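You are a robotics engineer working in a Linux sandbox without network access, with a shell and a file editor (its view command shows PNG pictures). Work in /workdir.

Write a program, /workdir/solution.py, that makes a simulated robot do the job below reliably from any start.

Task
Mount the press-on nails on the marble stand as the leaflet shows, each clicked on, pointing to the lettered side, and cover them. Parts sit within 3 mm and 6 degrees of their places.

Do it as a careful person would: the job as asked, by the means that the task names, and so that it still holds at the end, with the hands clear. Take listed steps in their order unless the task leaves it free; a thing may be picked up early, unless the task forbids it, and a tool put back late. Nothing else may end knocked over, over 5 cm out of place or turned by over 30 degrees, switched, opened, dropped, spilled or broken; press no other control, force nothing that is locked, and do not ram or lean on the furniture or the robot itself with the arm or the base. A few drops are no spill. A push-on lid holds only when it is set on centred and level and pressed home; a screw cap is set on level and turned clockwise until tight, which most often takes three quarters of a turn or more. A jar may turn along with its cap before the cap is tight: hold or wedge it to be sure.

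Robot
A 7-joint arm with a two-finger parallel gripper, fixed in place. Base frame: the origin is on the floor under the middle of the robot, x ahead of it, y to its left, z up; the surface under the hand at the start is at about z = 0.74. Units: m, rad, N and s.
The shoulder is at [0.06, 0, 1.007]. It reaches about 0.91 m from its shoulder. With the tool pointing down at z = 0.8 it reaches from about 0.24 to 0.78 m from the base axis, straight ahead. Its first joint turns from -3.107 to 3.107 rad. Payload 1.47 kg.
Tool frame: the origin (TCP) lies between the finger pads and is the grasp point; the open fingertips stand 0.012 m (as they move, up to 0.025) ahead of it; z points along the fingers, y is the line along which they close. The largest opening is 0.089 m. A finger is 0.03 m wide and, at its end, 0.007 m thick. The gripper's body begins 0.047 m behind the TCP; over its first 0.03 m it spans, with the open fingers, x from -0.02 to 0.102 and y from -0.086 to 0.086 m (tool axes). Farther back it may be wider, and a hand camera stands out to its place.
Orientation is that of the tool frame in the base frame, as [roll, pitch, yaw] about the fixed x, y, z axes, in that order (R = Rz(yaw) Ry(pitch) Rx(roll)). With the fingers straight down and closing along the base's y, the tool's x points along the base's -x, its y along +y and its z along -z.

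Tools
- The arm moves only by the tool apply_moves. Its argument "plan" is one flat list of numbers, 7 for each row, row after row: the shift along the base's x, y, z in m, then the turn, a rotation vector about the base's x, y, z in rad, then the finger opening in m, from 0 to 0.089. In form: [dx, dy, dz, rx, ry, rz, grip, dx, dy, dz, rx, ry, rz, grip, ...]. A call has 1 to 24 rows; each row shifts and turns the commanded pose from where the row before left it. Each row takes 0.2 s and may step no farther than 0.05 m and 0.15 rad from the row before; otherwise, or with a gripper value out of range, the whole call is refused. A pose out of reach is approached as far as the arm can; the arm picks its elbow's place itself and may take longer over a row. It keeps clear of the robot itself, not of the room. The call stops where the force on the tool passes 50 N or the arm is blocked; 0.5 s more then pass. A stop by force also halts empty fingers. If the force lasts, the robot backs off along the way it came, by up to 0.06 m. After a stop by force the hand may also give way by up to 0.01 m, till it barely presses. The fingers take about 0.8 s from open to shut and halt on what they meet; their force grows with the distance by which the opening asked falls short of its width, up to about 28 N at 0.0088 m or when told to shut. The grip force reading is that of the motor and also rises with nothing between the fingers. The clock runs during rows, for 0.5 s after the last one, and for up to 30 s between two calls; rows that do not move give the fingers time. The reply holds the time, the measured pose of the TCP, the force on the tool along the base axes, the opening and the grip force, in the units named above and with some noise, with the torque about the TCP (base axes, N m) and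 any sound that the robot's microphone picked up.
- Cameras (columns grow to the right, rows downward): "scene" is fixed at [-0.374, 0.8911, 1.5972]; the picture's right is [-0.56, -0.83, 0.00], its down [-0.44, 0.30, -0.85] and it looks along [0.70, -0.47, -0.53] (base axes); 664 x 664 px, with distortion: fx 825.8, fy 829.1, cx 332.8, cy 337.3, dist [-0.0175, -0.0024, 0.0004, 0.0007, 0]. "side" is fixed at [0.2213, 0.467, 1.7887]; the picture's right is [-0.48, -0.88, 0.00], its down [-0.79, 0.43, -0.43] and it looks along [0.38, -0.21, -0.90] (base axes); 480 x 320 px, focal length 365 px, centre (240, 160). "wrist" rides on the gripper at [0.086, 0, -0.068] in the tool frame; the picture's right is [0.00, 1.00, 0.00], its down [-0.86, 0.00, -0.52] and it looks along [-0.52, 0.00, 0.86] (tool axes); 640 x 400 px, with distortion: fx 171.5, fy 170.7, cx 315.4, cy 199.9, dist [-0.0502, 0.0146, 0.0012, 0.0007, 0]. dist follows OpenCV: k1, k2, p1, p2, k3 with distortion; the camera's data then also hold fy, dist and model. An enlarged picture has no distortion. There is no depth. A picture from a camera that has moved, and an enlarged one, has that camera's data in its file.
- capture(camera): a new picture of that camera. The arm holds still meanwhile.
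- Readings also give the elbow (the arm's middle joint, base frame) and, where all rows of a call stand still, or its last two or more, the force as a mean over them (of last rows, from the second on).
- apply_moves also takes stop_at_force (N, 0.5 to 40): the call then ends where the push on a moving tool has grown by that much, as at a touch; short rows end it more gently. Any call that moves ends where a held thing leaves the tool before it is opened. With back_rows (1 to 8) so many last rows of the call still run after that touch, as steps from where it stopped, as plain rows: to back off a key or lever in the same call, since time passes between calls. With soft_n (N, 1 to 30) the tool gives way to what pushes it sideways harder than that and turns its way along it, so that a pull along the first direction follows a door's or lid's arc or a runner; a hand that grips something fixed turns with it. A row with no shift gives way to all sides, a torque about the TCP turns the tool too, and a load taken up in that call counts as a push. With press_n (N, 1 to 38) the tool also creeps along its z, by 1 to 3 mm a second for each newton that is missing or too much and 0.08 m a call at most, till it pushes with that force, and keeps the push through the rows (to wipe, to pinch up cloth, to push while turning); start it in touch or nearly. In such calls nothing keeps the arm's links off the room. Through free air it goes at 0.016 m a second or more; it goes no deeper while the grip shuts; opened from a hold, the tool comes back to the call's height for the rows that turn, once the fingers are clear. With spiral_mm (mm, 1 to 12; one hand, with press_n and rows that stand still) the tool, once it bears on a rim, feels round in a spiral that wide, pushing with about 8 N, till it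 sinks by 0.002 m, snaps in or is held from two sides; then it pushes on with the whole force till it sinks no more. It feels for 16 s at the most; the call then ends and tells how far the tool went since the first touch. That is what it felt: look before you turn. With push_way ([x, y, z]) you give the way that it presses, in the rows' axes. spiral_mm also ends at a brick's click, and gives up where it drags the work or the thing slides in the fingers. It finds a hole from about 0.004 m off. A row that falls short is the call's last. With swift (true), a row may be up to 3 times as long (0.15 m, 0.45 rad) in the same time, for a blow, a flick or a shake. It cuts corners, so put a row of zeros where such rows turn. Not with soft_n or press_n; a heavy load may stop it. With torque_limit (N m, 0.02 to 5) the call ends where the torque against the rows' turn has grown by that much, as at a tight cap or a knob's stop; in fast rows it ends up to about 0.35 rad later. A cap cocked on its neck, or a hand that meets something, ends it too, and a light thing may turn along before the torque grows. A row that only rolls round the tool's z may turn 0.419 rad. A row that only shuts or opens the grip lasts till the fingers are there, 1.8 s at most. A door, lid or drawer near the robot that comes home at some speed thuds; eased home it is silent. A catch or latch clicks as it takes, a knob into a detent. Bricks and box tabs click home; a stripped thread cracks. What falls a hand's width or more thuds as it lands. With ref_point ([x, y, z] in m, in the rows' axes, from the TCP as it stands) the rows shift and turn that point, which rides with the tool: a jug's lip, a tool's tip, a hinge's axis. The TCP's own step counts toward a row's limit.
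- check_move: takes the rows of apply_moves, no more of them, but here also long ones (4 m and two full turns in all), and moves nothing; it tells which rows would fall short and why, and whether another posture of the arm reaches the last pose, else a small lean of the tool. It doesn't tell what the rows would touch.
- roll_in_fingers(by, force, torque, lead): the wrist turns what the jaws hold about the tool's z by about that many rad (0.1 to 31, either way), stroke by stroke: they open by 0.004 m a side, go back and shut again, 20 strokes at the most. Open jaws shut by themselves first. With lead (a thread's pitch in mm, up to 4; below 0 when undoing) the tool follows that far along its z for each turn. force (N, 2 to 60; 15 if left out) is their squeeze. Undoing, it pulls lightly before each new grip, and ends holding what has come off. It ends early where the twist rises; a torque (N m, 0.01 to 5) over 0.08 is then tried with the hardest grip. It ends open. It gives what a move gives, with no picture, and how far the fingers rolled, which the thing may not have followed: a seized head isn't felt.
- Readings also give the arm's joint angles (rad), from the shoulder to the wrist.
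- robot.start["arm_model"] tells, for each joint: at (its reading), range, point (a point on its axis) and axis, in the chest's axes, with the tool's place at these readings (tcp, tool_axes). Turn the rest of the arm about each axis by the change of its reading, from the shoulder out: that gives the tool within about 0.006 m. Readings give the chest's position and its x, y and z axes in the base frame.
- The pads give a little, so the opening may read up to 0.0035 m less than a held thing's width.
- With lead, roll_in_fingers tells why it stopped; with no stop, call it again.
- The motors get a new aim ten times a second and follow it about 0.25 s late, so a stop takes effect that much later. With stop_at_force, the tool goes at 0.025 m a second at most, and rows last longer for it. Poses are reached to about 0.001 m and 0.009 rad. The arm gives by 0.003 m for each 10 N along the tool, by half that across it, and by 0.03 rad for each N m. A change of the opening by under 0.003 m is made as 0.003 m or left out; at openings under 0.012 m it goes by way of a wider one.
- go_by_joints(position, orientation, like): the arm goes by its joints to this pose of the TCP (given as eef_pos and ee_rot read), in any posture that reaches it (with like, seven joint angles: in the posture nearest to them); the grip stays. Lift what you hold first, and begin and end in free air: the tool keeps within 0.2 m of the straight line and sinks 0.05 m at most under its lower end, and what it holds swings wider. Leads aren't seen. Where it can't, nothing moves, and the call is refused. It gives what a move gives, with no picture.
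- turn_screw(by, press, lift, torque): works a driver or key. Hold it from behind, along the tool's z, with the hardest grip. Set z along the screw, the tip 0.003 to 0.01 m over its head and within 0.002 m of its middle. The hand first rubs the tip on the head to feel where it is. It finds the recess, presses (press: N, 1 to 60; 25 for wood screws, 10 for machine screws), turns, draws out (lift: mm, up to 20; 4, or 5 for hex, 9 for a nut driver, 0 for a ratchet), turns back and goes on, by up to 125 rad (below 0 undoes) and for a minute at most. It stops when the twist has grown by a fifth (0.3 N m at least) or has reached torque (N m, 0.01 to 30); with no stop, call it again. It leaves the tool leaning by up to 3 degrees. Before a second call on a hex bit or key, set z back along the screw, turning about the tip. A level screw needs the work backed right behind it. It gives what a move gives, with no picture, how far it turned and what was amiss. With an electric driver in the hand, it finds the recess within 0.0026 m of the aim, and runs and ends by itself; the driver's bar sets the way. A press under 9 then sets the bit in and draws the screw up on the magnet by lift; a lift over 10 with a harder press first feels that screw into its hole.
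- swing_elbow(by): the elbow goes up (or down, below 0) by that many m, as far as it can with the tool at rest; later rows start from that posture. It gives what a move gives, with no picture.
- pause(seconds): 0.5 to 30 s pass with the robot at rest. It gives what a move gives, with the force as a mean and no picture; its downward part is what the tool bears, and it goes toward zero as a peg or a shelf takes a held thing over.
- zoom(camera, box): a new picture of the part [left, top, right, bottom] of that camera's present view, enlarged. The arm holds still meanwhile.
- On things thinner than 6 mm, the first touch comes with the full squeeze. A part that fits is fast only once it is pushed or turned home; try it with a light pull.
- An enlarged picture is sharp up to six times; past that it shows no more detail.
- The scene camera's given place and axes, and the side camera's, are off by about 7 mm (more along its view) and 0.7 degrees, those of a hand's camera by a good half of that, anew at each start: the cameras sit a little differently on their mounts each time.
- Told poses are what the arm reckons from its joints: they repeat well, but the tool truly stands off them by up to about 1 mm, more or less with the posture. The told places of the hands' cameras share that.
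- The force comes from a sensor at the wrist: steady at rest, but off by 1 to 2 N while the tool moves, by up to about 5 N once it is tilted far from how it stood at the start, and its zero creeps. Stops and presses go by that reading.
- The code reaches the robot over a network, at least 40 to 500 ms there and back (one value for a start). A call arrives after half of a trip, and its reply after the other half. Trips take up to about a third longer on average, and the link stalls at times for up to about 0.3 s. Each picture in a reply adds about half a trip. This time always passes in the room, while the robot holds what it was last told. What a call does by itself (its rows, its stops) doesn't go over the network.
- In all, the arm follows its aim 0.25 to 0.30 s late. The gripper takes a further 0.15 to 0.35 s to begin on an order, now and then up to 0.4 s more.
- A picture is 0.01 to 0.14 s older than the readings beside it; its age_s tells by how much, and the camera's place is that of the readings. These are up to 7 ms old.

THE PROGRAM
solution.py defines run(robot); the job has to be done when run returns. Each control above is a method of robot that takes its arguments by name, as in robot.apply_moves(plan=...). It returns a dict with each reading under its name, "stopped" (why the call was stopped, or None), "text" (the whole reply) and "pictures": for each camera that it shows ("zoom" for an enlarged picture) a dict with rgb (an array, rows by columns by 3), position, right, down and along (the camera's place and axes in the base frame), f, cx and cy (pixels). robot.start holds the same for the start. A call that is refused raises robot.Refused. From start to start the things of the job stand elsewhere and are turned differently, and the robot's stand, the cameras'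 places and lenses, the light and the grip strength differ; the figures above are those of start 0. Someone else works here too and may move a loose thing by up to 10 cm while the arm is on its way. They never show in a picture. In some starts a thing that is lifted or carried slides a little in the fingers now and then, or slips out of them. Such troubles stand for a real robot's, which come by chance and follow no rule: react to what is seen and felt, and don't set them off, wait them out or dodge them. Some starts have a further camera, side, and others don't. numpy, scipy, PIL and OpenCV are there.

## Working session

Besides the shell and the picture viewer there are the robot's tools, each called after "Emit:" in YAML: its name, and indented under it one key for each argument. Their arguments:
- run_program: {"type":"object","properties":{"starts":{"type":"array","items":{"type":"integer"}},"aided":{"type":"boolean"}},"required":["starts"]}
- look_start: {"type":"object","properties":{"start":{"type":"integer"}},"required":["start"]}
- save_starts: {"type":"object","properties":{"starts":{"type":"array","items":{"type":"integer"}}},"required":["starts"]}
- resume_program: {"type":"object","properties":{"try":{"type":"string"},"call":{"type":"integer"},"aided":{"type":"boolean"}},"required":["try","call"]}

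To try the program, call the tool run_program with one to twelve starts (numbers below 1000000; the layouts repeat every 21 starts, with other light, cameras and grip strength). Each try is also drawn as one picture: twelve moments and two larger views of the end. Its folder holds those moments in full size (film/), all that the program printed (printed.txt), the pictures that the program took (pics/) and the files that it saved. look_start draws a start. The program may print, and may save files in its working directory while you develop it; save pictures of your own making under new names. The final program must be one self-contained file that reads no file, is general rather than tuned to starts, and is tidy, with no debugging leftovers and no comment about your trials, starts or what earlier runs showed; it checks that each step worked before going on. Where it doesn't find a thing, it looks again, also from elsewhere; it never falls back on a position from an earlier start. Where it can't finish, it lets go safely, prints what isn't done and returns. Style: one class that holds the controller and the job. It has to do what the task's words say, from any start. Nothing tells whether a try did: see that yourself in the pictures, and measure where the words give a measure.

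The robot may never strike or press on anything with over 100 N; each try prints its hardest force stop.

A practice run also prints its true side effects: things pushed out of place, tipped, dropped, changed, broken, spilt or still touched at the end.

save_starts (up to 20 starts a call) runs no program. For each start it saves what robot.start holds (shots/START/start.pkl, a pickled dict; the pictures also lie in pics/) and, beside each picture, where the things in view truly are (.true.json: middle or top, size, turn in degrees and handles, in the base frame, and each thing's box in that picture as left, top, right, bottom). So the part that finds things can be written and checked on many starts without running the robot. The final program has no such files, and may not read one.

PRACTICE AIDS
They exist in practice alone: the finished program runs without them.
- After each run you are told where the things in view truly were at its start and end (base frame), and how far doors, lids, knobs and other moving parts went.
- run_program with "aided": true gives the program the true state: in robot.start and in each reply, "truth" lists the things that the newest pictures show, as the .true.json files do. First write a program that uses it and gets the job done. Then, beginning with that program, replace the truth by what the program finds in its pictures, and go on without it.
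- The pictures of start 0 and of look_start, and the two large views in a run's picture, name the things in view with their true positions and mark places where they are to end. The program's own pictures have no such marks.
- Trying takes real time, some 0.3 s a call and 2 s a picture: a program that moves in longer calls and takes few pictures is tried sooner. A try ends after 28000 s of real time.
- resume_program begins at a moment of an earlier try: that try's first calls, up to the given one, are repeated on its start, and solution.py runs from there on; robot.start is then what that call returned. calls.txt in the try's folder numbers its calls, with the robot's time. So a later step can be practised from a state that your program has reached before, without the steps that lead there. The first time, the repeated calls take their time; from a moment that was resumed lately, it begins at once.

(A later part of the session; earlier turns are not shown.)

```bash
cd /workdir && cat src/b_motion.py src/c_camera.py
```

```text
    # ---- Kinematics and clearance

    def forward(self, joints):
        """Tool pose, joint points and joint axes for rows of joint angles."""
        arm = self.arm
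        axes, shift = np.tile(np.eye(3), (len(joints), 1, 1)), np.zeros((len(joints), 3))
        points, directions = [], []
        for i in range(7):
            points.append(axes @ arm.points[i] + shift)
            directions.append(axes @ arm.axes[i])
            axes = axes @ turn(np.outer(joints[:, i] - arm.at[i], arm.axes[i]))
            shift = points[-1] - axes @ arm.points[i]
        return axes @ arm.tcp + shift, axes @ arm.tool, np.stack(points, 1), np.stack(directions, 1)

    def inverse(self, tcp, axes, seeds, rounds=30):
        """Joint angles near the seeds for tool poses, and by how much they miss."""
        joints = np.array(seeds, float)
        low, high = self.arm.low + 0.1, self.arm.high - 0.1
        low[3], low[6], high[6] = 0.6, -9, 9
        for _ in range(rounds):
            at, now, points, directions = self.forward(joints)
            miss = np.c_[tcp - at, 0.25 * rotvec(axes @ now.transpose(0, 2, 1))]
            jacobian = np.concatenate([np.cross(directions, at[:, None] - points), 0.25 * directions], 2)
            normal = jacobian.transpose(0, 2, 1) @ jacobian + 3e-4 * np.eye(6)
            step = (jacobian @ np.linalg.solve(normal, miss[..., None]))[..., 0]
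            joints = np.clip(joints + step / np.maximum(1, np.abs(step).max(1, keepdims=True) / 0.35), low, high)
        return joints, np.linalg.norm(miss, axis=1)

    def compliance(self):
        """How the tool shifts and turns under the force and the torque that it bears."""
        tcp, axes, points, directions = (part[0] for part in self.forward(self.joints[None]))
        jacobian, both = np.c_[np.cross(directions, tcp - points), directions].T, np.kron(np.eye(2), axes)
        return (jacobian * JOINT_GIVE) @ jacobian.T + both @ HAND_GIVE @ both.T

    def postures(self, tcp, axes):
        """The best posture for each tool pose and its cost, which is infinite where there is none."""
        swings = (-1.3, -0.7, 0, 0.7, 1.3)
        count = len(swings) + 1
        seeds = np.array([row for p in tcp for row in [self.joints] + [
            [heading(p - self.shoulder) + 1.2 * k, -0.1 - 0.5 * abs(k), -0.9 * k, 1.9, -0.5 * k, 1.4, 0]
            for k in swings]])
        tcp, axes = np.repeat(tcp, count, 0), np.repeat(axes, count, 0)
        rest = self.forward(seeds)[1].transpose(0, 2, 1) @ axes
        seeds[:, 6] += np.arctan2(rest[:, 1, 0] - rest[:, 0, 1], rest[:, 0, 0] + rest[:, 1, 1])
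        joints, miss = self.inverse(tcp, axes, seeds)
        joints[:, 6] = wrap(joints[:, 6])
        elbow = self.forward(joints)[2][:, 3, 2]
        margin = np.minimum(joints - self.arm.low, self.arm.high - joints).min(1)
        gap = self.arm_clearance(joints, self.solids())
        cost = (0.15 * np.abs(joints - self.joints).sum(1) + 10 * np.maximum(0, 0.45 - margin)
                + 3 * np.maximum(0, 1.0 - joints[:, 3]) + 8 * np.maximum(0, joints[:, 3] - FOLDED + 0.35)
                + 3 * np.maximum(0, 0.5 - np.abs(joints[:, 5]))
                + 6 * np.maximum(0, self.shoulder[2] + 0.17 - elbow) + 60 * np.maximum(0, 0.03 - gap))
        cost[(miss > 1 * MM) | (margin < 0.2) | (joints[:, 3] > FOLDED) | (gap < 5 * MM)] = np.inf
        best = cost.reshape(-1, count).argmin(1) + np.arange(0, len(cost), count)
        return joints[best], cost[best]

    @staticmethod
    def solid(thing, length, width, bottom, top, rounding=0, offset=(0, 0)):
        """A box with rounded upright edges that rides with a thing."""
        centre = thing.place + thing.axes @ np.array([*offset, (bottom + top) / 2]) * MM
        return Record(axes=thing.axes, centre=centre, rounding=rounding * MM,
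                      half=np.array([length, width, top - bottom]) * MM / 2)

    def scenery(self):
        """The tall things that have no part in the job."""
        if self.leaflet is None:
            return []
        sloping = pose("leaflet", self.leaflet.place, self.leaflet.axes @ turn([LEAFLET[2] - np.pi / 2, 0, 0]))
        return self.clutter + [self.solid(sloping, LEAFLET[0] + 6, 170, -60, LEAFLET[1] + 3, offset=(0, 83))]

    def floors(self):
        """What parts may rest on, with the tops set low, since fingertips work close above them."""
        boxes = [(pose("table", self.table * UP, np.eye(3)), (5000, 5000, 0, self.haze))]
        boxes += [(board, BOARD) for board in self.boards]
        boxes += [(self.stand, box) for box in (MARBLE, PLATE) if self.stand]
        return [self.solid(thing, *box[:2], -500, box[3] - SKIN / MM) for thing, box in boxes]

    def obstacles(self, without=None):
        """What the hand must not brush."""
        found = self.scenery()
        nails = [part.place for part in self.parts if part.kind in NAILS and part.seat is None]
        if nails and self.boards:
            board = min(self.boards, key=lambda board: np.linalg.norm(nails - board.place, axis=1).min())
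            found += [self.solid(board, 6.5, 6.5, 0, 15, 3.2, peg) for peg in PEGS]
        return found + [solid for thing in self.things() if thing not in (without, self.held, self.ignored)
                        for solid in self.bulk(thing)]

    def bulk(self, thing):
        if thing.kind == "cover":
            return [self.solid(thing, *COVER), self.solid(thing, 16, 16, 66, 84, 8)]
        if thing.kind == "holder":
            return [self.solid(thing, 20, 20, 0, 38, 10), self.solid(thing, 7, 7, 38, 46, 3.5)]
        length, width = NAILS[thing.kind]
        return [self.solid(thing, 13, 13, 0, 14, 6.5), self.solid(thing, length, width, 11, 17, 5, (0.08 * length, 0))]

    def solids(self, without=None):
        return self.floors() + self.obstacles(without)

    def things(self):
        return self.parts + [self.cover] * bool(self.cover)

    def floor(self, points):
        """The height of what lies under points."""
        height = np.full(points.shape[:-1], self.table)
        for solid in self.floors()[1:]:
            over = (np.abs((points - solid.centre) @ solid.axes) < solid.half - MM)[..., :2].all(-1)
            height[over] = np.maximum(height[over], solid.centre[2] + solid.half[2] + SKIN)
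        return height

    @staticmethod
    def distance(points, solids):
        """Signed distance from each point to the nearest solid."""
        nearest = np.full(points.shape[:-1], 1.0)
        flat = points.reshape(-1, 3)
        middle = flat.mean(0)
        spread = np.linalg.norm(flat - middle, axis=1).max()
        for solid in solids:
            if np.linalg.norm(solid.centre - middle) > spread + np.linalg.norm(solid.half) + 0.12:
                continue
            x, y, z = np.moveaxis(np.abs((points - solid.centre) @ solid.axes) - solid.half, -1, 0)
            x, y = x + solid.rounding, y + solid.rounding
            side = np.hypot(np.maximum(x, 0), np.maximum(y, 0)) + np.minimum(np.maximum(x, y), 0) - solid.rounding
            nearest = np.minimum(nearest, np.hypot(np.maximum(side, 0), np.maximum(z, 0))
                                 + np.minimum(np.maximum(side, z), 0))
        return nearest

    @staticmethod
    def hand_balls(opening):
        """Balls (x, y, z, radius in the tool frame) that cover the fingers, the body and the camera."""
        half, tip = opening / 2 / MM, fingertip(opening) / MM
        balls = []
        for side in (-1, 1):
            balls += [(x, side * (half + y), tip, 0) for x in np.linspace(-15, 15, 9) for y in (0, 3.5, 7)]
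            balls += [(x, side * (half + 3.5), tip - z, 3.5) for x in (-12, 12) for z in range(5, 40, 6)]
            balls += [(x, side * (half + 9), tip - z, 4.5) for x in (-4, 4) for z in (12, 20, 28)]
            balls += [(0, side * (half + y), tip - z, r) for y, z, r in ((7, 42, 13), (23, 54, 13), (38, 65, 13))]
        balls += [(0, y, z, r) for y in (-26, 0, 26) for z, r in ((-68, 30), (-95, 34), (-125, 39))]
        balls += [(-41, y, z, 17) for y in (-9, 9) for z in (-89, -107)]
        balls += [(91, 0, -78, 23), (68, 0, -96, 13), (48, 0, -110, 13), (0, 0, -170, 58)]
        return np.array(balls) * MM

    def hand_clearance(self, tcp, axes, opening, solids, load=None):
        """The least gap round the hand, and round the points that it carries, for each tool pose."""
        balls = self.hand_balls(opening)
        if load is not None:
            balls = np.vstack([balls, np.c_[load, np.zeros(len(load))]])
        points = balls[:, :3] @ axes.transpose(0, 2, 1) + tcp[:, None]
        return (self.distance(points, solids) - balls[:, 3]).min(1)

    def arm_clearance(self, joints, solids):
        """The least gap round the forearm and the wrist for each posture."""
        tcp, axes, points, _ = self.forward(joints)
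        balls = [points[:, 3] + (points[:, 4] - points[:, 3]) * share for share in np.linspace(0, 1, 7)]
        balls += [tcp - axes[:, :, 2] * back for back in (0.21, 0.25)]
        return (self.distance(np.stack(balls, 1), solids) - 0.062).min(1)

    def load(self):
        """Points on the held thing, in the tool frame."""
        thing = self.held
        return thing and BODIES[thing.kind] @ thing.axes_in_hand.T + thing.place_in_hand

    # ---- Motion

    def read(self, reply):
        self.tcp = np.array(reply["eef_pos"], float)
        self.axes = Rotation.from_euler("xyz", reply["ee_rot"]).as_matrix()
        self.joints = np.array(reply["joint angles"], float)
        self.width = reply["width"]
        self.wrench = np.r_[reply["ft_force"], reply["moment"]]
        self.stopped = reply["stopped"]
        self.snapped |= any(sound in str(reply.get("heard")) for sound in ("snap", "click"))
        thing = self.held
        if thing is not None:
            thing.axes, thing.place = self.axes @ thing.axes_in_hand, self.tcp + self.axes @ thing.place_in_hand
            if self.width < 5 * MM:
                raise self.lose(thing, "slipped out of the fingers")

    def settle(self):
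        self.read(self.robot.pause(seconds=0.5))

    def rows(self, shift, twist=(0, 0, 0), count=1, **options):
        """Shifts and turns the commanded pose in equal rows; tells whether they all ran."""
        row = [float(value) for value in (*np.divide(shift, count), *np.divide(twist, count), self.grip)]
        for done in range(0, count, 24):
            self.read(self.robot.apply_moves(plan=row * min(24, count - done), **options))
            if self.stopped:
                return False
        return True

    def move(self, tcp, axes=None, step=0.02, **options):
        """Goes in a straight line; tells whether it got there without a stop."""
        shift = tcp - self.tcp
        twist = np.zeros(3) if axes is None else rotvec(axes @ self.axes.T)
        count = int(np.ceil(max(np.linalg.norm(shift) / step, np.linalg.norm(twist) / 0.1, 1)))
        return self.rows(shift, twist, count, **options)

        self.grip = float(np.clip(opening, 0, WIDE_OPEN))
        self.rows((0, 0, 0))

    def reach(self, tcp, axes=None, within=0.6 * MM):
        """Goes a short way in free air and takes out what the joints' friction leaves over."""
        for _ in range(3):
            if not self.move(tcp, axes, stop_at_force=6) and np.linalg.norm(tcp - self.tcp) > 3 * MM:
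                raise Setback("the hand met something on its way")
            self.settle()
            if np.linalg.norm((tcp - self.tcp) * (1, 1, 0.5)) < within:
                break

    def rise(self, height):
        self.move(self.tcp + height * UP, step=0.012)

    def stand_clear(self, opening):
        """Rises as far as the fingers need to move freely, and sets them."""
        spots = self.tcp + np.arange(0, 0.2, 0.01)[:, None] * UP
        axes, solids = np.array([self.axes] * len(spots)), self.solids()
        gap = np.min([self.hand_clearance(spots, axes, span, solids) for span in np.linspace(self.width, opening, 4)], 0)
        self.move(spots[np.minimum(gap, 0.012).argmax()], step=0.012)
        self.set_grip(opening)

    def feel_down(self, depth, force=2.5, step=MM):
        """Goes straight down till the hand meets something; tells whether it did."""
        goal, met = self.tcp[2] - depth, None
        while self.tcp[2] > goal + 0.3 * MM:
            if self.move(np.r_[self.tcp[:2], goal], step=step, stop_at_force=force):
                self.settle()
                return False
            self.settle()
            if met is not None and met - self.tcp[2] < 0.6 * MM:
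                break
            met = self.tcp[2]
        return True

    def route(self, tcp, axes, joints, height, inward):
        """Postures that lead to a pose: up to a height, across (bowed towards the base) and down."""
        start, end = self.tcp.copy(), np.array(tcp)
        start[2], end[2] = max(start[2], height), max(end[2], height)
        change = np.abs(joints - self.joints)
        hops = int(np.ceil(max(change[:6].max() / 0.5, change[6] / 1.5, np.linalg.norm(end - start) / 0.15,
                               3 if inward else 1)))
        share = np.linspace(0, 1, hops + 1)[:, None]
        seeds = self.joints + share * (joints - self.joints)
        seeds[:, 6] = np.clip(seeds[:, 6], self.arm.low[6] + 0.3, self.arm.high[6] - 0.3)
        places = start + share * (end - start)
        places[:, :2] -= inward * np.sin(np.pi * share) * unit(places[:, :2] - self.shoulder[:2])
        radial = places[:, :2] - self.shoulder[:2]
        places[1:-1, :2] += (unit(radial) * np.maximum(0, 0.27 - np.linalg.norm(radial, axis=1))[:, None])[1:-1]
        at, turns, points, _ = self.forward(seeds)
        wrist = places + points[:, 5] - at - self.shoulder
        places[1:-1] += (unit(wrist + 0.1 * UP) * np.maximum(0, 0.29 - np.linalg.norm(wrist, axis=1))[:, None])[1:-1]
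        path = self.inverse(places, turns, seeds, 15)[0]
        return np.vstack([self.joints, path, joints])

    def route_clearance(self, path, solids):
        """The least gap along a route, less what its two ends lack of a comfortable one."""
        fine = np.vstack([np.linspace(a, b, 7) for a, b in zip(path, path[1:])])
        tcp, axes = self.forward(fine)[:2]
        gap = np.minimum(self.hand_clearance(tcp, axes, self.grip if self.held is None else self.width, solids,
                                             self.load()), self.arm_clearance(fine, solids))
        wanted = np.full(len(gap), 0.018)
        wanted[:7], wanted[-7:] = min(0.018, gap[0] - 2 * MM), min(0.018, gap[-1] - 2 * MM)
        if np.abs(path[1:-1, 6]).max() > self.arm.high[6] - 0.04 or path[2:-2, 3].max(initial=0) > FOLDED:
            return -1.0
        return (gap - wanted).min()

    def travel(self, tcp, axes, joints=None):
        """Goes to a pose in free air by the lowest clear route."""
        if joints is None:
            found, cost = self.postures(tcp[None], axes[None])
            if not np.isfinite(cost[0]):
                raise Setback("a pose is out of reach")
            joints = found[0]
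        solids = self.solids()
        lowest = min(self.tcp[2], tcp[2])
        routes = (self.route(tcp, axes, joints, lowest + rise, inward)
                  for rise in (0, 0.02, 0.04, 0.06, 0.09, 0.13, 0.18, 0.25) for inward in (0, 0.1))
        path = next((path for path in routes if self.route_clearance(path, solids) >= 0), None)
        if path is None:
            self.retreat()
            raise Setback("no clear route was found")
        places, turns = self.forward(path)[:2]
        places[-1], turns[-1] = tcp, axes
        for i in range(1, len(path)):
            if i < len(path) - 1 and min(np.abs(path[i] - ends).max() for ends in (self.joints, joints)) < 0.03:
                continue
            if not self.hop(places[i], turns[i], path[i]):
                self.retreat()
                raise Setback("the arm was held up on its way")

    def hop(self, tcp, axes, joints):
        """Goes a short way by the joints or, if that is refused, in a straight line; tells whether it got there."""
        try:
            self.read(self.robot.go_by_joints(
                position=tcp.tolist(), orientation=Rotation.from_matrix(axes).as_euler("xyz").tolist(),
                like=np.clip(joints, self.arm.low, self.arm.high).tolist()))
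        except self.robot.Refused:
            self.move(tcp, axes)
        return not self.stopped and np.linalg.norm(tcp - self.tcp) < 0.015

    def retreat(self):
        """Lifts the hand up and away from the shoulder, and unbends the arm there."""
        outward = unit((self.tcp - self.shoulder) * (1, 1, 0))
        self.rise(max(0.0, self.table + 0.16 - self.tcp[2]))
        spot = np.r_[self.shoulder[:2], self.table + 0.24] + 0.47 * outward
        self.move(spot)
        yaws = np.arange(0, 360, 45) * DEG
        axes = np.array([hand_axes(yaw) for yaw in yaws])
        joints, cost = self.postures(np.array([spot] * len(axes)), axes)
        self.hop(spot, axes[cost.argmin()], joints[cost.argmin()])

    # ---- Pictures

    @staticmethod
    def camera_axes(picture):
        return Rotation.from_matrix(np.transpose([picture[key] for key in ("right", "down", "along")])).as_matrix()

    def picture(self, target, reach):
        """An enlarged picture of the hand camera that shows this much above and below a point."""
        lens = self.lens
        height, width = lens["rgb"].shape[:2]
        seen = (self.axes @ self.mount_axes).T @ (target - self.tcp - self.axes @ self.mount_place)
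        ray = seen[:2] / max(seen[2], 0.02)
        k1, k2 = lens.get("dist", (0, 0))[:2]
        centre = ray * (1 + k1 * (ray @ ray) + k2 * (ray @ ray) ** 2) * lens["f"] + (lens["cx"], lens["cy"])
        half = np.clip(lens["f"] * reach / max(seen[2], 0.02), height / 12, height / 2) * np.array([width / height, 1])
        centre = np.clip(centre, half, (width, height) - half)
        box = [int(round(value)) for value in (*(centre - half), *(centre + half))]
        shot = self.robot.zoom(camera="wrist", box=box)["pictures"]["zoom"]
        return self.view(shot, self.tcp, self.axes, self.width)

    def view(self, shot, tcp, axes, opening):
        rgb = np.asarray(shot["rgb"], np.float32)
        return Record(rgb=rgb, soft=cv2.GaussianBlur(np.sqrt(rgb), (0, 0), 1.0), f=shot["f"],
                      centre=np.array([shot["cx"], shot["cy"]]), place=np.array(shot["position"], float),
                      axes=self.camera_axes(shot), tcp=tcp, tool=axes, opening=opening, classes=None, anchor=None,
                      slack=np.zeros(6))

    def eye(self, view):
        """Where the camera truly stood."""
        error = self.mount_error + view.slack
        return view.place + view.axes @ error[:3], view.axes @ cv2.Rodrigues(error[3:])[0]

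    def project(self, view, points):
        place, axes = self.eye(view)
        seen = (points - place) @ axes
        return seen[..., :2] / np.maximum(seen[..., 2:], 0.01) * view.f + view.centre

    def ground_point(self, view, pixels, height):
        """Where the rays through pixels meet a level plane."""
        place, axes = self.eye(view)
        flat = (np.asarray(pixels, float) - view.centre) / view.f
        rays = np.concatenate([flat, np.ones_like(flat[..., :1])], -1) @ axes.T
        return place + rays * (height - place[2]) / np.minimum(rays[..., 2:], -0.05)

    def camera_pose(self, target, yaw, slant, distance, above=0.0):
        """The tool pose that sees a point at a slant from the vertical, so far above the picture's middle."""
        pitch = np.arctan2(-self.mount_axes[0, 2], self.mount_axes[2, 2])
        axes = hand_axes(yaw, slant + above - pitch)
        sight = level(yaw) * np.sin(slant) - UP * np.cos(slant)
        return target - distance * sight - axes @ self.mount_place, axes

    def face(self, target, distance, slants=(30, 45), yaws=None, above=0.0):
        """Brings the camera to a clear view of a point."""
        yaws = np.arange(0, 360, 20) * DEG if yaws is None else yaws
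        choices = [(yaw, slant * DEG, far, 0.4 * rank + 12 * (far - distance)) for yaw in yaws
                   for rank, slant in enumerate(slants) for far in (distance, distance + 0.04, distance + 0.09)]
        tcp, axes = map(np.array, zip(*(self.camera_pose(target, *choice[:3], above) for choice in choices)))
        eyes = tcp + axes @ self.mount_place
        sight = target + unit(eyes - target)[:, None] * np.arange(0.012, 0.12, 0.006)[:, None]
        hidden = np.maximum(0, 0.008 - self.distance(sight, self.solids()[1:])).max(1)
        cost = np.array([choice[3] for choice in choices]) + 300 * hidden
        clear = np.flatnonzero(self.hand_clearance(tcp, axes, self.grip, self.solids()) > 0.02)
        if len(clear):
            joints, effort = self.postures(tcp[clear], axes[clear])
            total = cost[clear] + effort
            if np.isfinite(total.min()):
                best = total.argmin()
                self.travel(tcp[clear[best]], axes[clear[best]], joints[best])
                self.settle()
                return
        raise Setback("no clear view was found")

    def sidestep(self):
        """Shifts the camera for the second picture of a pair."""
        spots = self.tcp + np.array([0.06 * side * self.axes[:, 1] + rise * UP for rise in (0.01, 0.05) for side in (1, -1)])
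        axes, solids = np.array([self.axes] * len(spots)), self.solids()
        joints, miss = self.inverse(spots, axes, [self.joints] * len(spots))
        gap = np.minimum(self.hand_clearance(spots, axes, self.grip, solids), self.arm_clearance(joints, solids))
        free = (gap > 0.012) & (miss < MM)
        if not free.any():
            raise Setback("there was no room for a second picture")
        self.move(spots[free.argmax()])
        self.settle()

    def tiles(self):
        """Overlapping pictures of all the table that is in reach, from other places after each search in vain."""
        side = 1 if self.tcp[1] >= 0 else -1
        far, near = TILES[self.vain_searches % 2]
        for radius, slant, yaw in [(0.68, 30, a) for a in far] + [(0.37, 8, a) for a in near]:
            if self.vain_searches > 1:
                radius, slant, yaw = np.array([radius, slant, yaw]) + self.chance.uniform(-1, 1, 3) * (0.06, 8, 3)
            yaw *= side * DEG
            target = np.r_[self.shoulder[:2], self.table] + radius * level(yaw)
            try:
                self.face(target, 0.36 / np.cos(slant * DEG), (slant,), yaw + np.array([0, -10, 10]) * DEG, 20 * DEG)
            except Setback as setback:
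                print(f"A view is left out: {setback}.")
            yield self.picture(target, 0.18)
```

```bash
cd /workdir && cat src/f_grasp.py src/g_find.py
```

```text
    # ---- Choosing a grasp

    @staticmethod
    def square_pinches(thing):
        """Ways to pinch a part between opposite faces, in its own frame, with the box that the pads have to miss."""
        def pinch(centre, line, width, depths, missed=None):
            return Record(centre=np.multiply(centre, MM), line=line, width=width * MM, skew=np.zeros(3), depths=depths,
                          missed=missed, cost=0.3 * bool(missed))

        x, y, z = np.eye(3)
        if thing.kind == "cover":
            return [pinch((0, 0, 78), thing.axes.T @ unit(np.cross(thing.axes[:, 2], UP)), 16, (8, 6))]
        if thing.kind == "holder":
            lines = [level(yaw) for yaw in np.arange(0, 180, 20) * DEG] if tilt(thing) < 20 * DEG else [
                thing.axes.T @ unit(np.cross(thing.axes[:, 2], UP))]
            return ([pinch((0, 0, 10.5), line, 19.7, (6, 4)) for line in lines]
                    + [pinch((0, 0, 36), line, 17.7, (8, 5), (24, 24, 0, 15, 12)) for line in lines])
        length, width = NAILS[thing.kind]
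        return [pinch((-1.5, 0, 11), y, max(width, 12.5), (8, 6, 4)), pinch((1, 0, 11), y, max(width, 12.5), (2.5,)),
                pinch((0.08 * length, 0, 14.7), x, length, (7, 5, 4, 3.2, 2.5)),
                pinch((0, 0, 4.5), x, 12.5, (5, 3.5), (length, width + 2, 10, 18)), pinch((0, 0, 8.3), z, 16.8, (5, 4))]

    @staticmethod
    def skew_pinches(thing):
        """Pinches along any level line, between the outermost points, where friction holds them."""
        points, found = np.vstack(SHAPES[thing.kind]), []
        heights = points @ thing.axes[2]
        points = points[heights > heights.min() + 3.5 * MM]
        for yaw in np.arange(0, 180, 10) * DEG:
            line = thing.axes.T @ level(yaw)
            span = points @ line
            one, other = points[span > span.max() - 0.4 * MM], points[span < span.min() + 0.4 * MM]
            apart = np.linalg.norm(np.cross(one[:, None] - other, line), axis=2)
            i, j = np.unravel_index(apart.argmin(), apart.shape)
            if apart[i, j] < 0.55 * np.ptp(span):
                found.append(Record(centre=(one[i] + other[j]) / 2, line=line, width=np.ptp(span), missed=None,
                                    skew=(one[i] - other[j]) / 2, depths=(5, 3.5, 2.2),
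                                    cost=1 + 3 * apart[i, j] / np.ptp(span)))
        return found

    def upright_grasps(self, thing):
        """Grasps from straight above that fit the way in which a thing is set on the stand."""
        if tilt(thing) > 3 * DEG:
            return []
        if thing.kind == "holder":
            yaws, width, tips = np.arange(0, 360, 15) * DEG, 19.7 * MM, 9.5 * MM
        elif thing.kind == "cover":
            yaws, width, tips = heading(thing.axes[:, 1]) + np.array([0, np.pi]), 16 * MM, 69 * MM
        else:
            yaws, width, tips = [heading(-thing.axes[:, 0])], max(NAILS[thing.kind][1], 12.5) * MM, 3 * MM
        tcp = thing.place + (tips + fingertip(width)) * UP
        grasps = [Record(tcp=tcp, axes=hand_axes(yaw), width=width, opening=width + 2 * room, cost=cost, put=None,
                         centre=thing.place, line=None if thing.kind not in NAILS else thing.axes[:, 1])
                  for yaw in yaws for room, cost in ROOMS]
        for grasp in grasps * (thing.kind == "cover"):
            grasp.cost += 1 + grasp.axes[:, 0] @ self.stand.axes[:, 1]
        return self.clear_grasps(thing, grasps)

    def clear_grasps(self, thing, grasps):
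        """The grasps that the hand can come down to and lift from, brushing nothing, at a cost for small gaps."""
        floors, obstacles, kept = self.floors(), self.obstacles(thing), []
        if thing.kind == "cover":
            obstacles.append(self.solid(thing, *COVER))
        for width, opening in {(grasp.width, grasp.opening) for grasp in grasps}:
            group = [grasp for grasp in grasps if (grasp.width, grasp.opening) == (width, opening)]
            tcp, axes = np.array([grasp.tcp for grasp in group]), np.array([grasp.axes for grasp in group])
            low = np.minimum(*(self.hand_clearance(tcp, axes, span, floors) for span in (width, opening)))
            good = np.flatnonzero(low > SKIN + 0.6 * MM)
            if len(good):
                gaps = [np.min([self.hand_clearance(tcp[good] + rise * UP, axes[good], span, obstacles)
                                for rise in (0, 0.012, 0.025)], 0) for span in (opening, width)]
                for i, room, shut in zip(good, *gaps):
                    group[i].cost += 250 * max(0, 8 * MM - room)
                    kept += [group[i]] * int(room > 1.8 * MM and shut > MM)
        return kept

    def turning_grasps(self, thing, pinches):
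        """Grasps by which a part can be set down elsewhere, more upright if possible, each with the lean to do so."""
        points = BODIES[thing.kind] @ thing.axes.T + thing.place
        ups = np.array([hand_axes(0, lean)[2] for lean in LEANS])
        grasps = []
        for pinch in pinches:
            centre, line, width = thing.place + thing.axes @ pinch.centre, thing.axes @ pinch.line, pinch.width
            if abs(line[2]) > 0.55:
                continue
            if abs(line[2]) < 0.15:
                line = unit(line * (1, 1, 0))
            down = unit(line * line[2] - UP)
            group = []
            for side, lean in product((1, -1), LEANS):
                axes = turn(side * line * -lean) @ np.column_stack([np.cross(side * line, down), side * line, down])
                skew = np.abs(thing.axes @ pinch.skew @ axes)
                group += [Record(tcp=centre - axes @ (along * MM, 0, fingertip(width) - depth * MM - skew[2]), axes=axes,
                                 width=width, opening=width + 2 * room, centre=centre, line=line, frame=(side, lean),
                                 cost=pinch.cost + cost + 0.03 * abs(along) + 2.5 / depth + 3 * abs(line[2])
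                                 + 0.4 * abs(lean))
                          for along, depth, (room, cost) in product((-11, -8, -4, 0, 4, 8, 11), pinch.depths, ROOMS)
                          if abs(along) + skew[0] / MM < 12 and (abs(along) in (0, 8) or tilt(thing) > 20 * DEG)]
            group = self.clear_grasps(thing, group)
            if not group:
                continue
            tcp, axes = np.array([grasp.tcp for grasp in group]), np.array([grasp.axes for grasp in group])
            balls = self.hand_balls(width)
            lowest = (balls[:, :3] @ ups.T - balls[:, 3:] - 4 * MM * (balls[:, 3:] > 0.01)).min(0)
            under = (((points - tcp[:, None]) @ axes) @ ups.T).min(1)
            drop = np.maximum(0, under - lowest + 0.6 * MM)
            slant = np.arccos(np.clip((thing.axes[:, 2] @ axes) @ ups.T, -1, 1)) / DEG
            steep = np.abs((thing.axes[:, 0] @ axes) @ ups.T) * (thing.kind in NAILS)
            costs = np.where(slant < (8 if thing.kind == "holder" else 22), slant / 12,
                             np.where(slant < 110, 5 + np.abs(slant - 90) / 20, 8 + slant / 90))
            costs = costs + 5 * steep + 0.5 * drop / MM + 0.4 * np.abs(LEANS) + 1000 * (drop > 3 * MM)
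            if pinch.missed:
                costs[self.hand_clearance(tcp, axes, width, [self.solid(thing, *pinch.missed)]) < 0] += 1000
            best = {}
            for grasp, row in zip(group, costs):
                grasp.cost, grasp.put = grasp.cost + row.min(), LEANS[row.argmin()]
                if grasp.cost < getattr(best.get(grasp.frame), "cost", 1000):
                    best[grasp.frame] = grasp
            grasps += best.values()
        return grasps

    def choose(self, grasps, doubt):
        """The cheapest grasp that the arm reaches.  Doubt varies the choice after a failure."""
        for grasp in grasps:
            grasp.cost += doubt * self.chance.random()
        grasps = sorted(grasps, key=lambda grasp: grasp.cost)
        for first in range(0, len(grasps), 48):
            batch = grasps[first:first + 48]
            tcp, axes = np.array([grasp.tcp for grasp in batch]), np.array([grasp.axes for grasp in batch])
            joints, effort = self.postures(tcp, axes)
            lifted, miss = self.inverse(tcp + 0.06 * UP, axes, joints, 10)
            effort[(miss > MM) | (lifted[:, 3] > FOLDED)] = np.inf
            total = 0.3 * effort + [grasp.cost for grasp in batch]
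            if np.isfinite(total.min()):
                grasp = batch[total.argmin()]
                grasp.joints = joints[total.argmin()]
                return grasp
        return None

    def plan(self, thing):
        doubt = 0.8 * min(self.failures[thing.kind], 4)
        direct = self.choose(self.upright_grasps(thing), doubt)
        if thing.kind == "cover":
            return direct if tilt(thing) < 3 * DEG else self.choose(
                self.turning_grasps(thing, self.square_pinches(thing)), doubt)
        if direct and direct.cost < 1.6 + doubt:
            return direct
        square = self.choose(self.turning_grasps(thing, self.square_pinches(thing)), doubt)
        if square and square.cost < 7.5 + doubt:
            return square
        skew = self.choose(self.turning_grasps(thing, self.skew_pinches(thing)), doubt)
        return min(filter(None, (square, skew)), key=lambda grasp: grasp.cost, default=None) or direct

    # ---- Finding the things

    def over_stand(self, along, height, yaw=0.0):
        """Brings the TCP to a height over the plate, with the camera on the lettered side."""
        stand = self.stand
        self.travel(stand.place + stand.axes @ (along, 0, PLATE[3] * MM + height),
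                    hand_axes(heading(stand.axes[:, 1]) + yaw))
        self.settle()

    def calibrate(self):
        """Feels the height of the plate, then learns from pictures of it how the camera sits on its mount."""
        self.stand_clear(0)
        self.over_stand(HOLE_PITCH / 2, 0.11)
        shut = self.picture(self.tcp + 0.02 * self.axes[:, 2], 0.02)
        self.reach(self.tcp - 0.072 * UP)
        if not self.feel_down(0.026):
            raise Setback("the stand was not felt")
        self.table = self.stand.place[2] = self.tcp[2] - fingertip(0) - PLATE[3] * MM
        self.stand_clear(WIDE_OPEN)
        views = []
        for along, height, yaw in ((0, 100, 0), (0, 100, -80), (0, 100, -40), (0, 100, 40), (0, 100, 80), (70, 100, 0),
                                   (-70, 100, 0), (0, 200, 0)):
            self.over_stand(along * MM, height * MM, yaw * DEG)
            views.append(self.picture(self.stand.place + PLATE[3] * MM * UP, 0.09))
        self.fit_mount(views, shut)
        self.calibrated = True
        return views

    def fit_mount(self, views, shut):
        """Corrects the camera's mount till pictures of the stand agree and one of the shut fingertips shows them right."""
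        for view in views:
            seen = self.refit(self.stand, view, (6, 6, 6, 0, 0, 2), self.stand.axes, 6)
            if seen.share < 0.7:
                raise Setback("the stand is no longer where it was")
            view.slack[:3] = (self.stand.place - seen.place) @ view.axes
        if self.fit(self.stand, views, (8, 8, 0, 0, 0, 2), (7, 7, 5, 4, 4), calibrate=True) < 0.8:
            raise Setback("the stand was not seen clearly")
        tips = self.refit(pose("fingertips", shut.tcp, shut.tool), shut, (2, 2, 0, 0, 0, 0), shut.tool)
        if tips.share > 0.35:
            shut.anchor = pose("fingertips", shut.tcp, shut.tool)
            shift = np.r_[(shut.tcp - tips.place) @ shut.axes, 0, 0, 0]
            self.mount_error = self.mount_error + shift
            for view in views:
                view.slack = view.slack - shift
            self.fit(self.stand, views + [shut], (4, 4, 0, 0, 0, 2), (7, 5, 4, 4), calibrate=True)

    def survey(self):
        """Maps the whole table; returns the pictures."""
        if not self.calibrated:
            self.table, self.mount_error = TABLE_HEIGHT, np.zeros(6)
        self.haze = 90
        self.stand_clear(WIDE_OPEN)
        views = list(self.tiles())
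        if self.balance is None:
            self.set_balance(views)
        self.map_table(views)
        if self.stand_moved or not self.calibrated:
            self.map_stand(views)
        if self.calibrated:
            return views
        closer = self.calibrate()
        self.map_table(views)
        return views + closer[-1:]

    def missing(self):
        wanted = Counter(holder=len(NAILS), **dict.fromkeys(SEATS, 1))
        return wanted - Counter(thing.kind for thing in self.things())

    def lose(self, thing, reason):
        """Forgets where a thing is, so that it is looked for; returns the setback."""
        self.held = None
        self.last_seen = np.r_[thing.place[:2], self.table]
        if thing is self.cover:
            self.cover = None
        else:
            self.parts.remove(thing)
        return Setback(f"the {thing.name} {reason}")

    def search(self):
        """Looks for what is missing: round the place where it was last seen, or else all over the table."""
        near, self.last_seen = self.last_seen, None
        if self.calibrated and not self.stand_moved and (
                self.vain_searches if near is None else self.distance(near, [self.solid(self.stand, *MARBLE)]) < 0):
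            self.check_seats()
            if not self.missing():
                return
        if near is None:
            views = self.survey()
        else:
            self.haze = 50 if self.cover else 90
            self.stand_clear(WIDE_OPEN)
            self.face(near, 0.3, (15, 30, 45))
            views = [self.picture(near, 0.14)]
        if self.cover is None:
            self.examine(views, ["cover"], lambda seen: np.linalg.norm(seen.place - self.stand.place))
        if self.cover:
            self.haze = 50
            self.examine(views, ["holder"], lambda seen: (seen.area < 200, -heading(seen.place)))
            self.examine(views, list(NAILS), lambda seen: (seen.kind == "white", -seen.area))
        if near is None and self.missing():
            self.vain_searches += 1
            raise Setback("not found: " + ", ".join(self.missing()))

    def check_seats(self):
        """Looks whether missing parts sit at their places after all."""
        self.haze = 50 if self.cover else 90
        for kind, seat in [(kind, seat) for kind in self.missing() if kind != "cover" for seat in self.free_seats(kind)]:
            if kind in self.missing() and (kind == "holder" or seat not in self.free_seats("holder")):
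                self.stand_clear(WIDE_OPEN)
                self.over_stand(seat * HOLE_PITCH, 0.1)
                goal = self.goal(kind, seat)
                view = self.picture(middle(goal), 0.035)
                guesses = [pose(kind, goal.place, turn(yaw * DEG * UP) @ goal.axes)
                           for yaw in range(0, 360 if kind in NAILS else 1, 15)]
                for guess in guesses:
                    guess.share = self.fit(guess, [view], (2, 2, 0, 0, 0, 8), (20, 14, 10, 7, 5, 4))
                part = max(guesses, key=lambda guess: guess.share)
                if part.share > 0.45 and np.linalg.norm(part.place - goal.place) < 4 * MM:
                    part.seat = seat
                    self.parts.append(part)

    def examine(self, views, kinds, order):
        """Inspects the sightings of some kinds in turn, till none of these kinds is missing."""
        visited = []
        for seen in sorted((seen for view in views for seen in self.sightings(view) if seen.kind in kinds), key=order):
            wanted = [kind for kind in kinds if kind in self.missing()]
            settled = visited + [middle(thing) for thing in self.things() if thing.kind in kinds and thing.seat is None]
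            if not wanted or seen.kind not in wanted + ["white"] or any(
                    np.linalg.norm(np.cross(place - seen.eye, seen.ray)) < 0.012 for place in settled):
                continue
            visited.append(seen.place)
            try:
                self.inspect(wanted, seen.place)
                self.note_lying_cover(seen)
            except Setback:
                self.stand_clear(WIDE_OPEN)

    def inspect(self, kinds, near):
        """Looks closely at a point, from several sides if need be, and takes note of the thing that is there."""
        yaws = np.arange(0, 360, 20) * DEG
        for _ in range(3):
            self.face(near, 0.17, (30, 45, 58), yaws)
            yaws = yaws[np.abs(wrap(yaws - heading(-self.axes[:, 0]))) > 45 * DEG]
            views, found = [], []
            for reach in (0.045, 0.035):
                if views:
                    self.sidestep()
                views.append(self.picture(near, reach))
                misses = [(np.linalg.norm(np.cross(near - seen.eye, seen.ray)), seen)
                          for seen in self.sightings(views[-1]) if seen.kind in kinds or seen.kind == "white" and kinds[0] in NAILS]
                if misses and min(miss for miss, _ in misses) < 0.03:
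                    found.append(min(misses, key=lambda pair: pair[0])[1])
                    across = [np.eye(3) - np.outer(seen.ray, seen.ray) for seen in found]
                    near = near + np.linalg.solve(sum(across) + 0.01 * np.eye(3),
                                                  sum(part @ (seen.eye - near) for part, seen in zip(across, found)))
                if not found:
                    return
            known = self.things() + [self.leaflet]
            guesses = [self.recognise(kind, near, views, known) for kind in kinds
                       if any(seen.kind in (kind, "white") for seen in found)]
            thing = max(guesses, key=lambda guess: guess.share)
            if thing.share < 0.65:
                propped = self.recognise(thing.kind, near, views, known, rests=PROPPED)
                thing = propped if propped.share > thing.share + 0.05 else thing
            if thing.share > 0.55 and self.note(thing, views) or self.note_lying_cover(found[-1]):
                return

    def note_lying_cover(self, knob):
        """Looks for a fallen cover on its side, round a sighting of its knob; tells whether it was found there."""
        if self.cover or not self.failures["cover"]:
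            return False
        cover = pose("cover", knob.eye, turn([np.pi / 2, 0, 0]))
        cover.place += knob.eye + knob.ray * (self.table + COVER[1] / 2 * MM - knob.eye[2]) / knob.ray[2] - middle(cover)
        if self.face_cover(cover, 180, 12) > 0.5:
            self.cover = cover
        return self.cover is not None

    def note(self, thing, views):
        """Rests a thing that was found on what bears it and adds it to those known; tells whether it is sound."""
        centre = middle(thing)
        upright = tilt(thing) < 7 * DEG
        if upright:
            thing.axes = turn(heading(thing.axes[:, 0]) * UP)
            thing.place += centre - middle(thing)
        points = np.vstack(corners(thing, SHAPES["case"] if thing.kind == "cover" else None))
        gap = (points[:, 2] - self.floor(points)).min()
        if abs(gap) < 6 * MM and (upright or thing.kind != "cover"):
            self.fit(thing, views, (2, 2, 0, 0, 0, 3), (8, 5, 4))
            thing.lift = gap
            thing.place[2] -= gap
        if thing.kind != "cover":
            self.parts.append(thing)
        elif tilt(thing) < 45 * DEG and self.face_cover(thing, 90) > (0.5 if upright else 0.38):
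            self.cover = thing
        else:
            return False
        for seat in self.free_seats(thing.kind):
            if upright and np.linalg.norm(thing.place - self.goal(thing.kind, seat).place) < 3 * MM:
                thing.seat = seat
        return True
```

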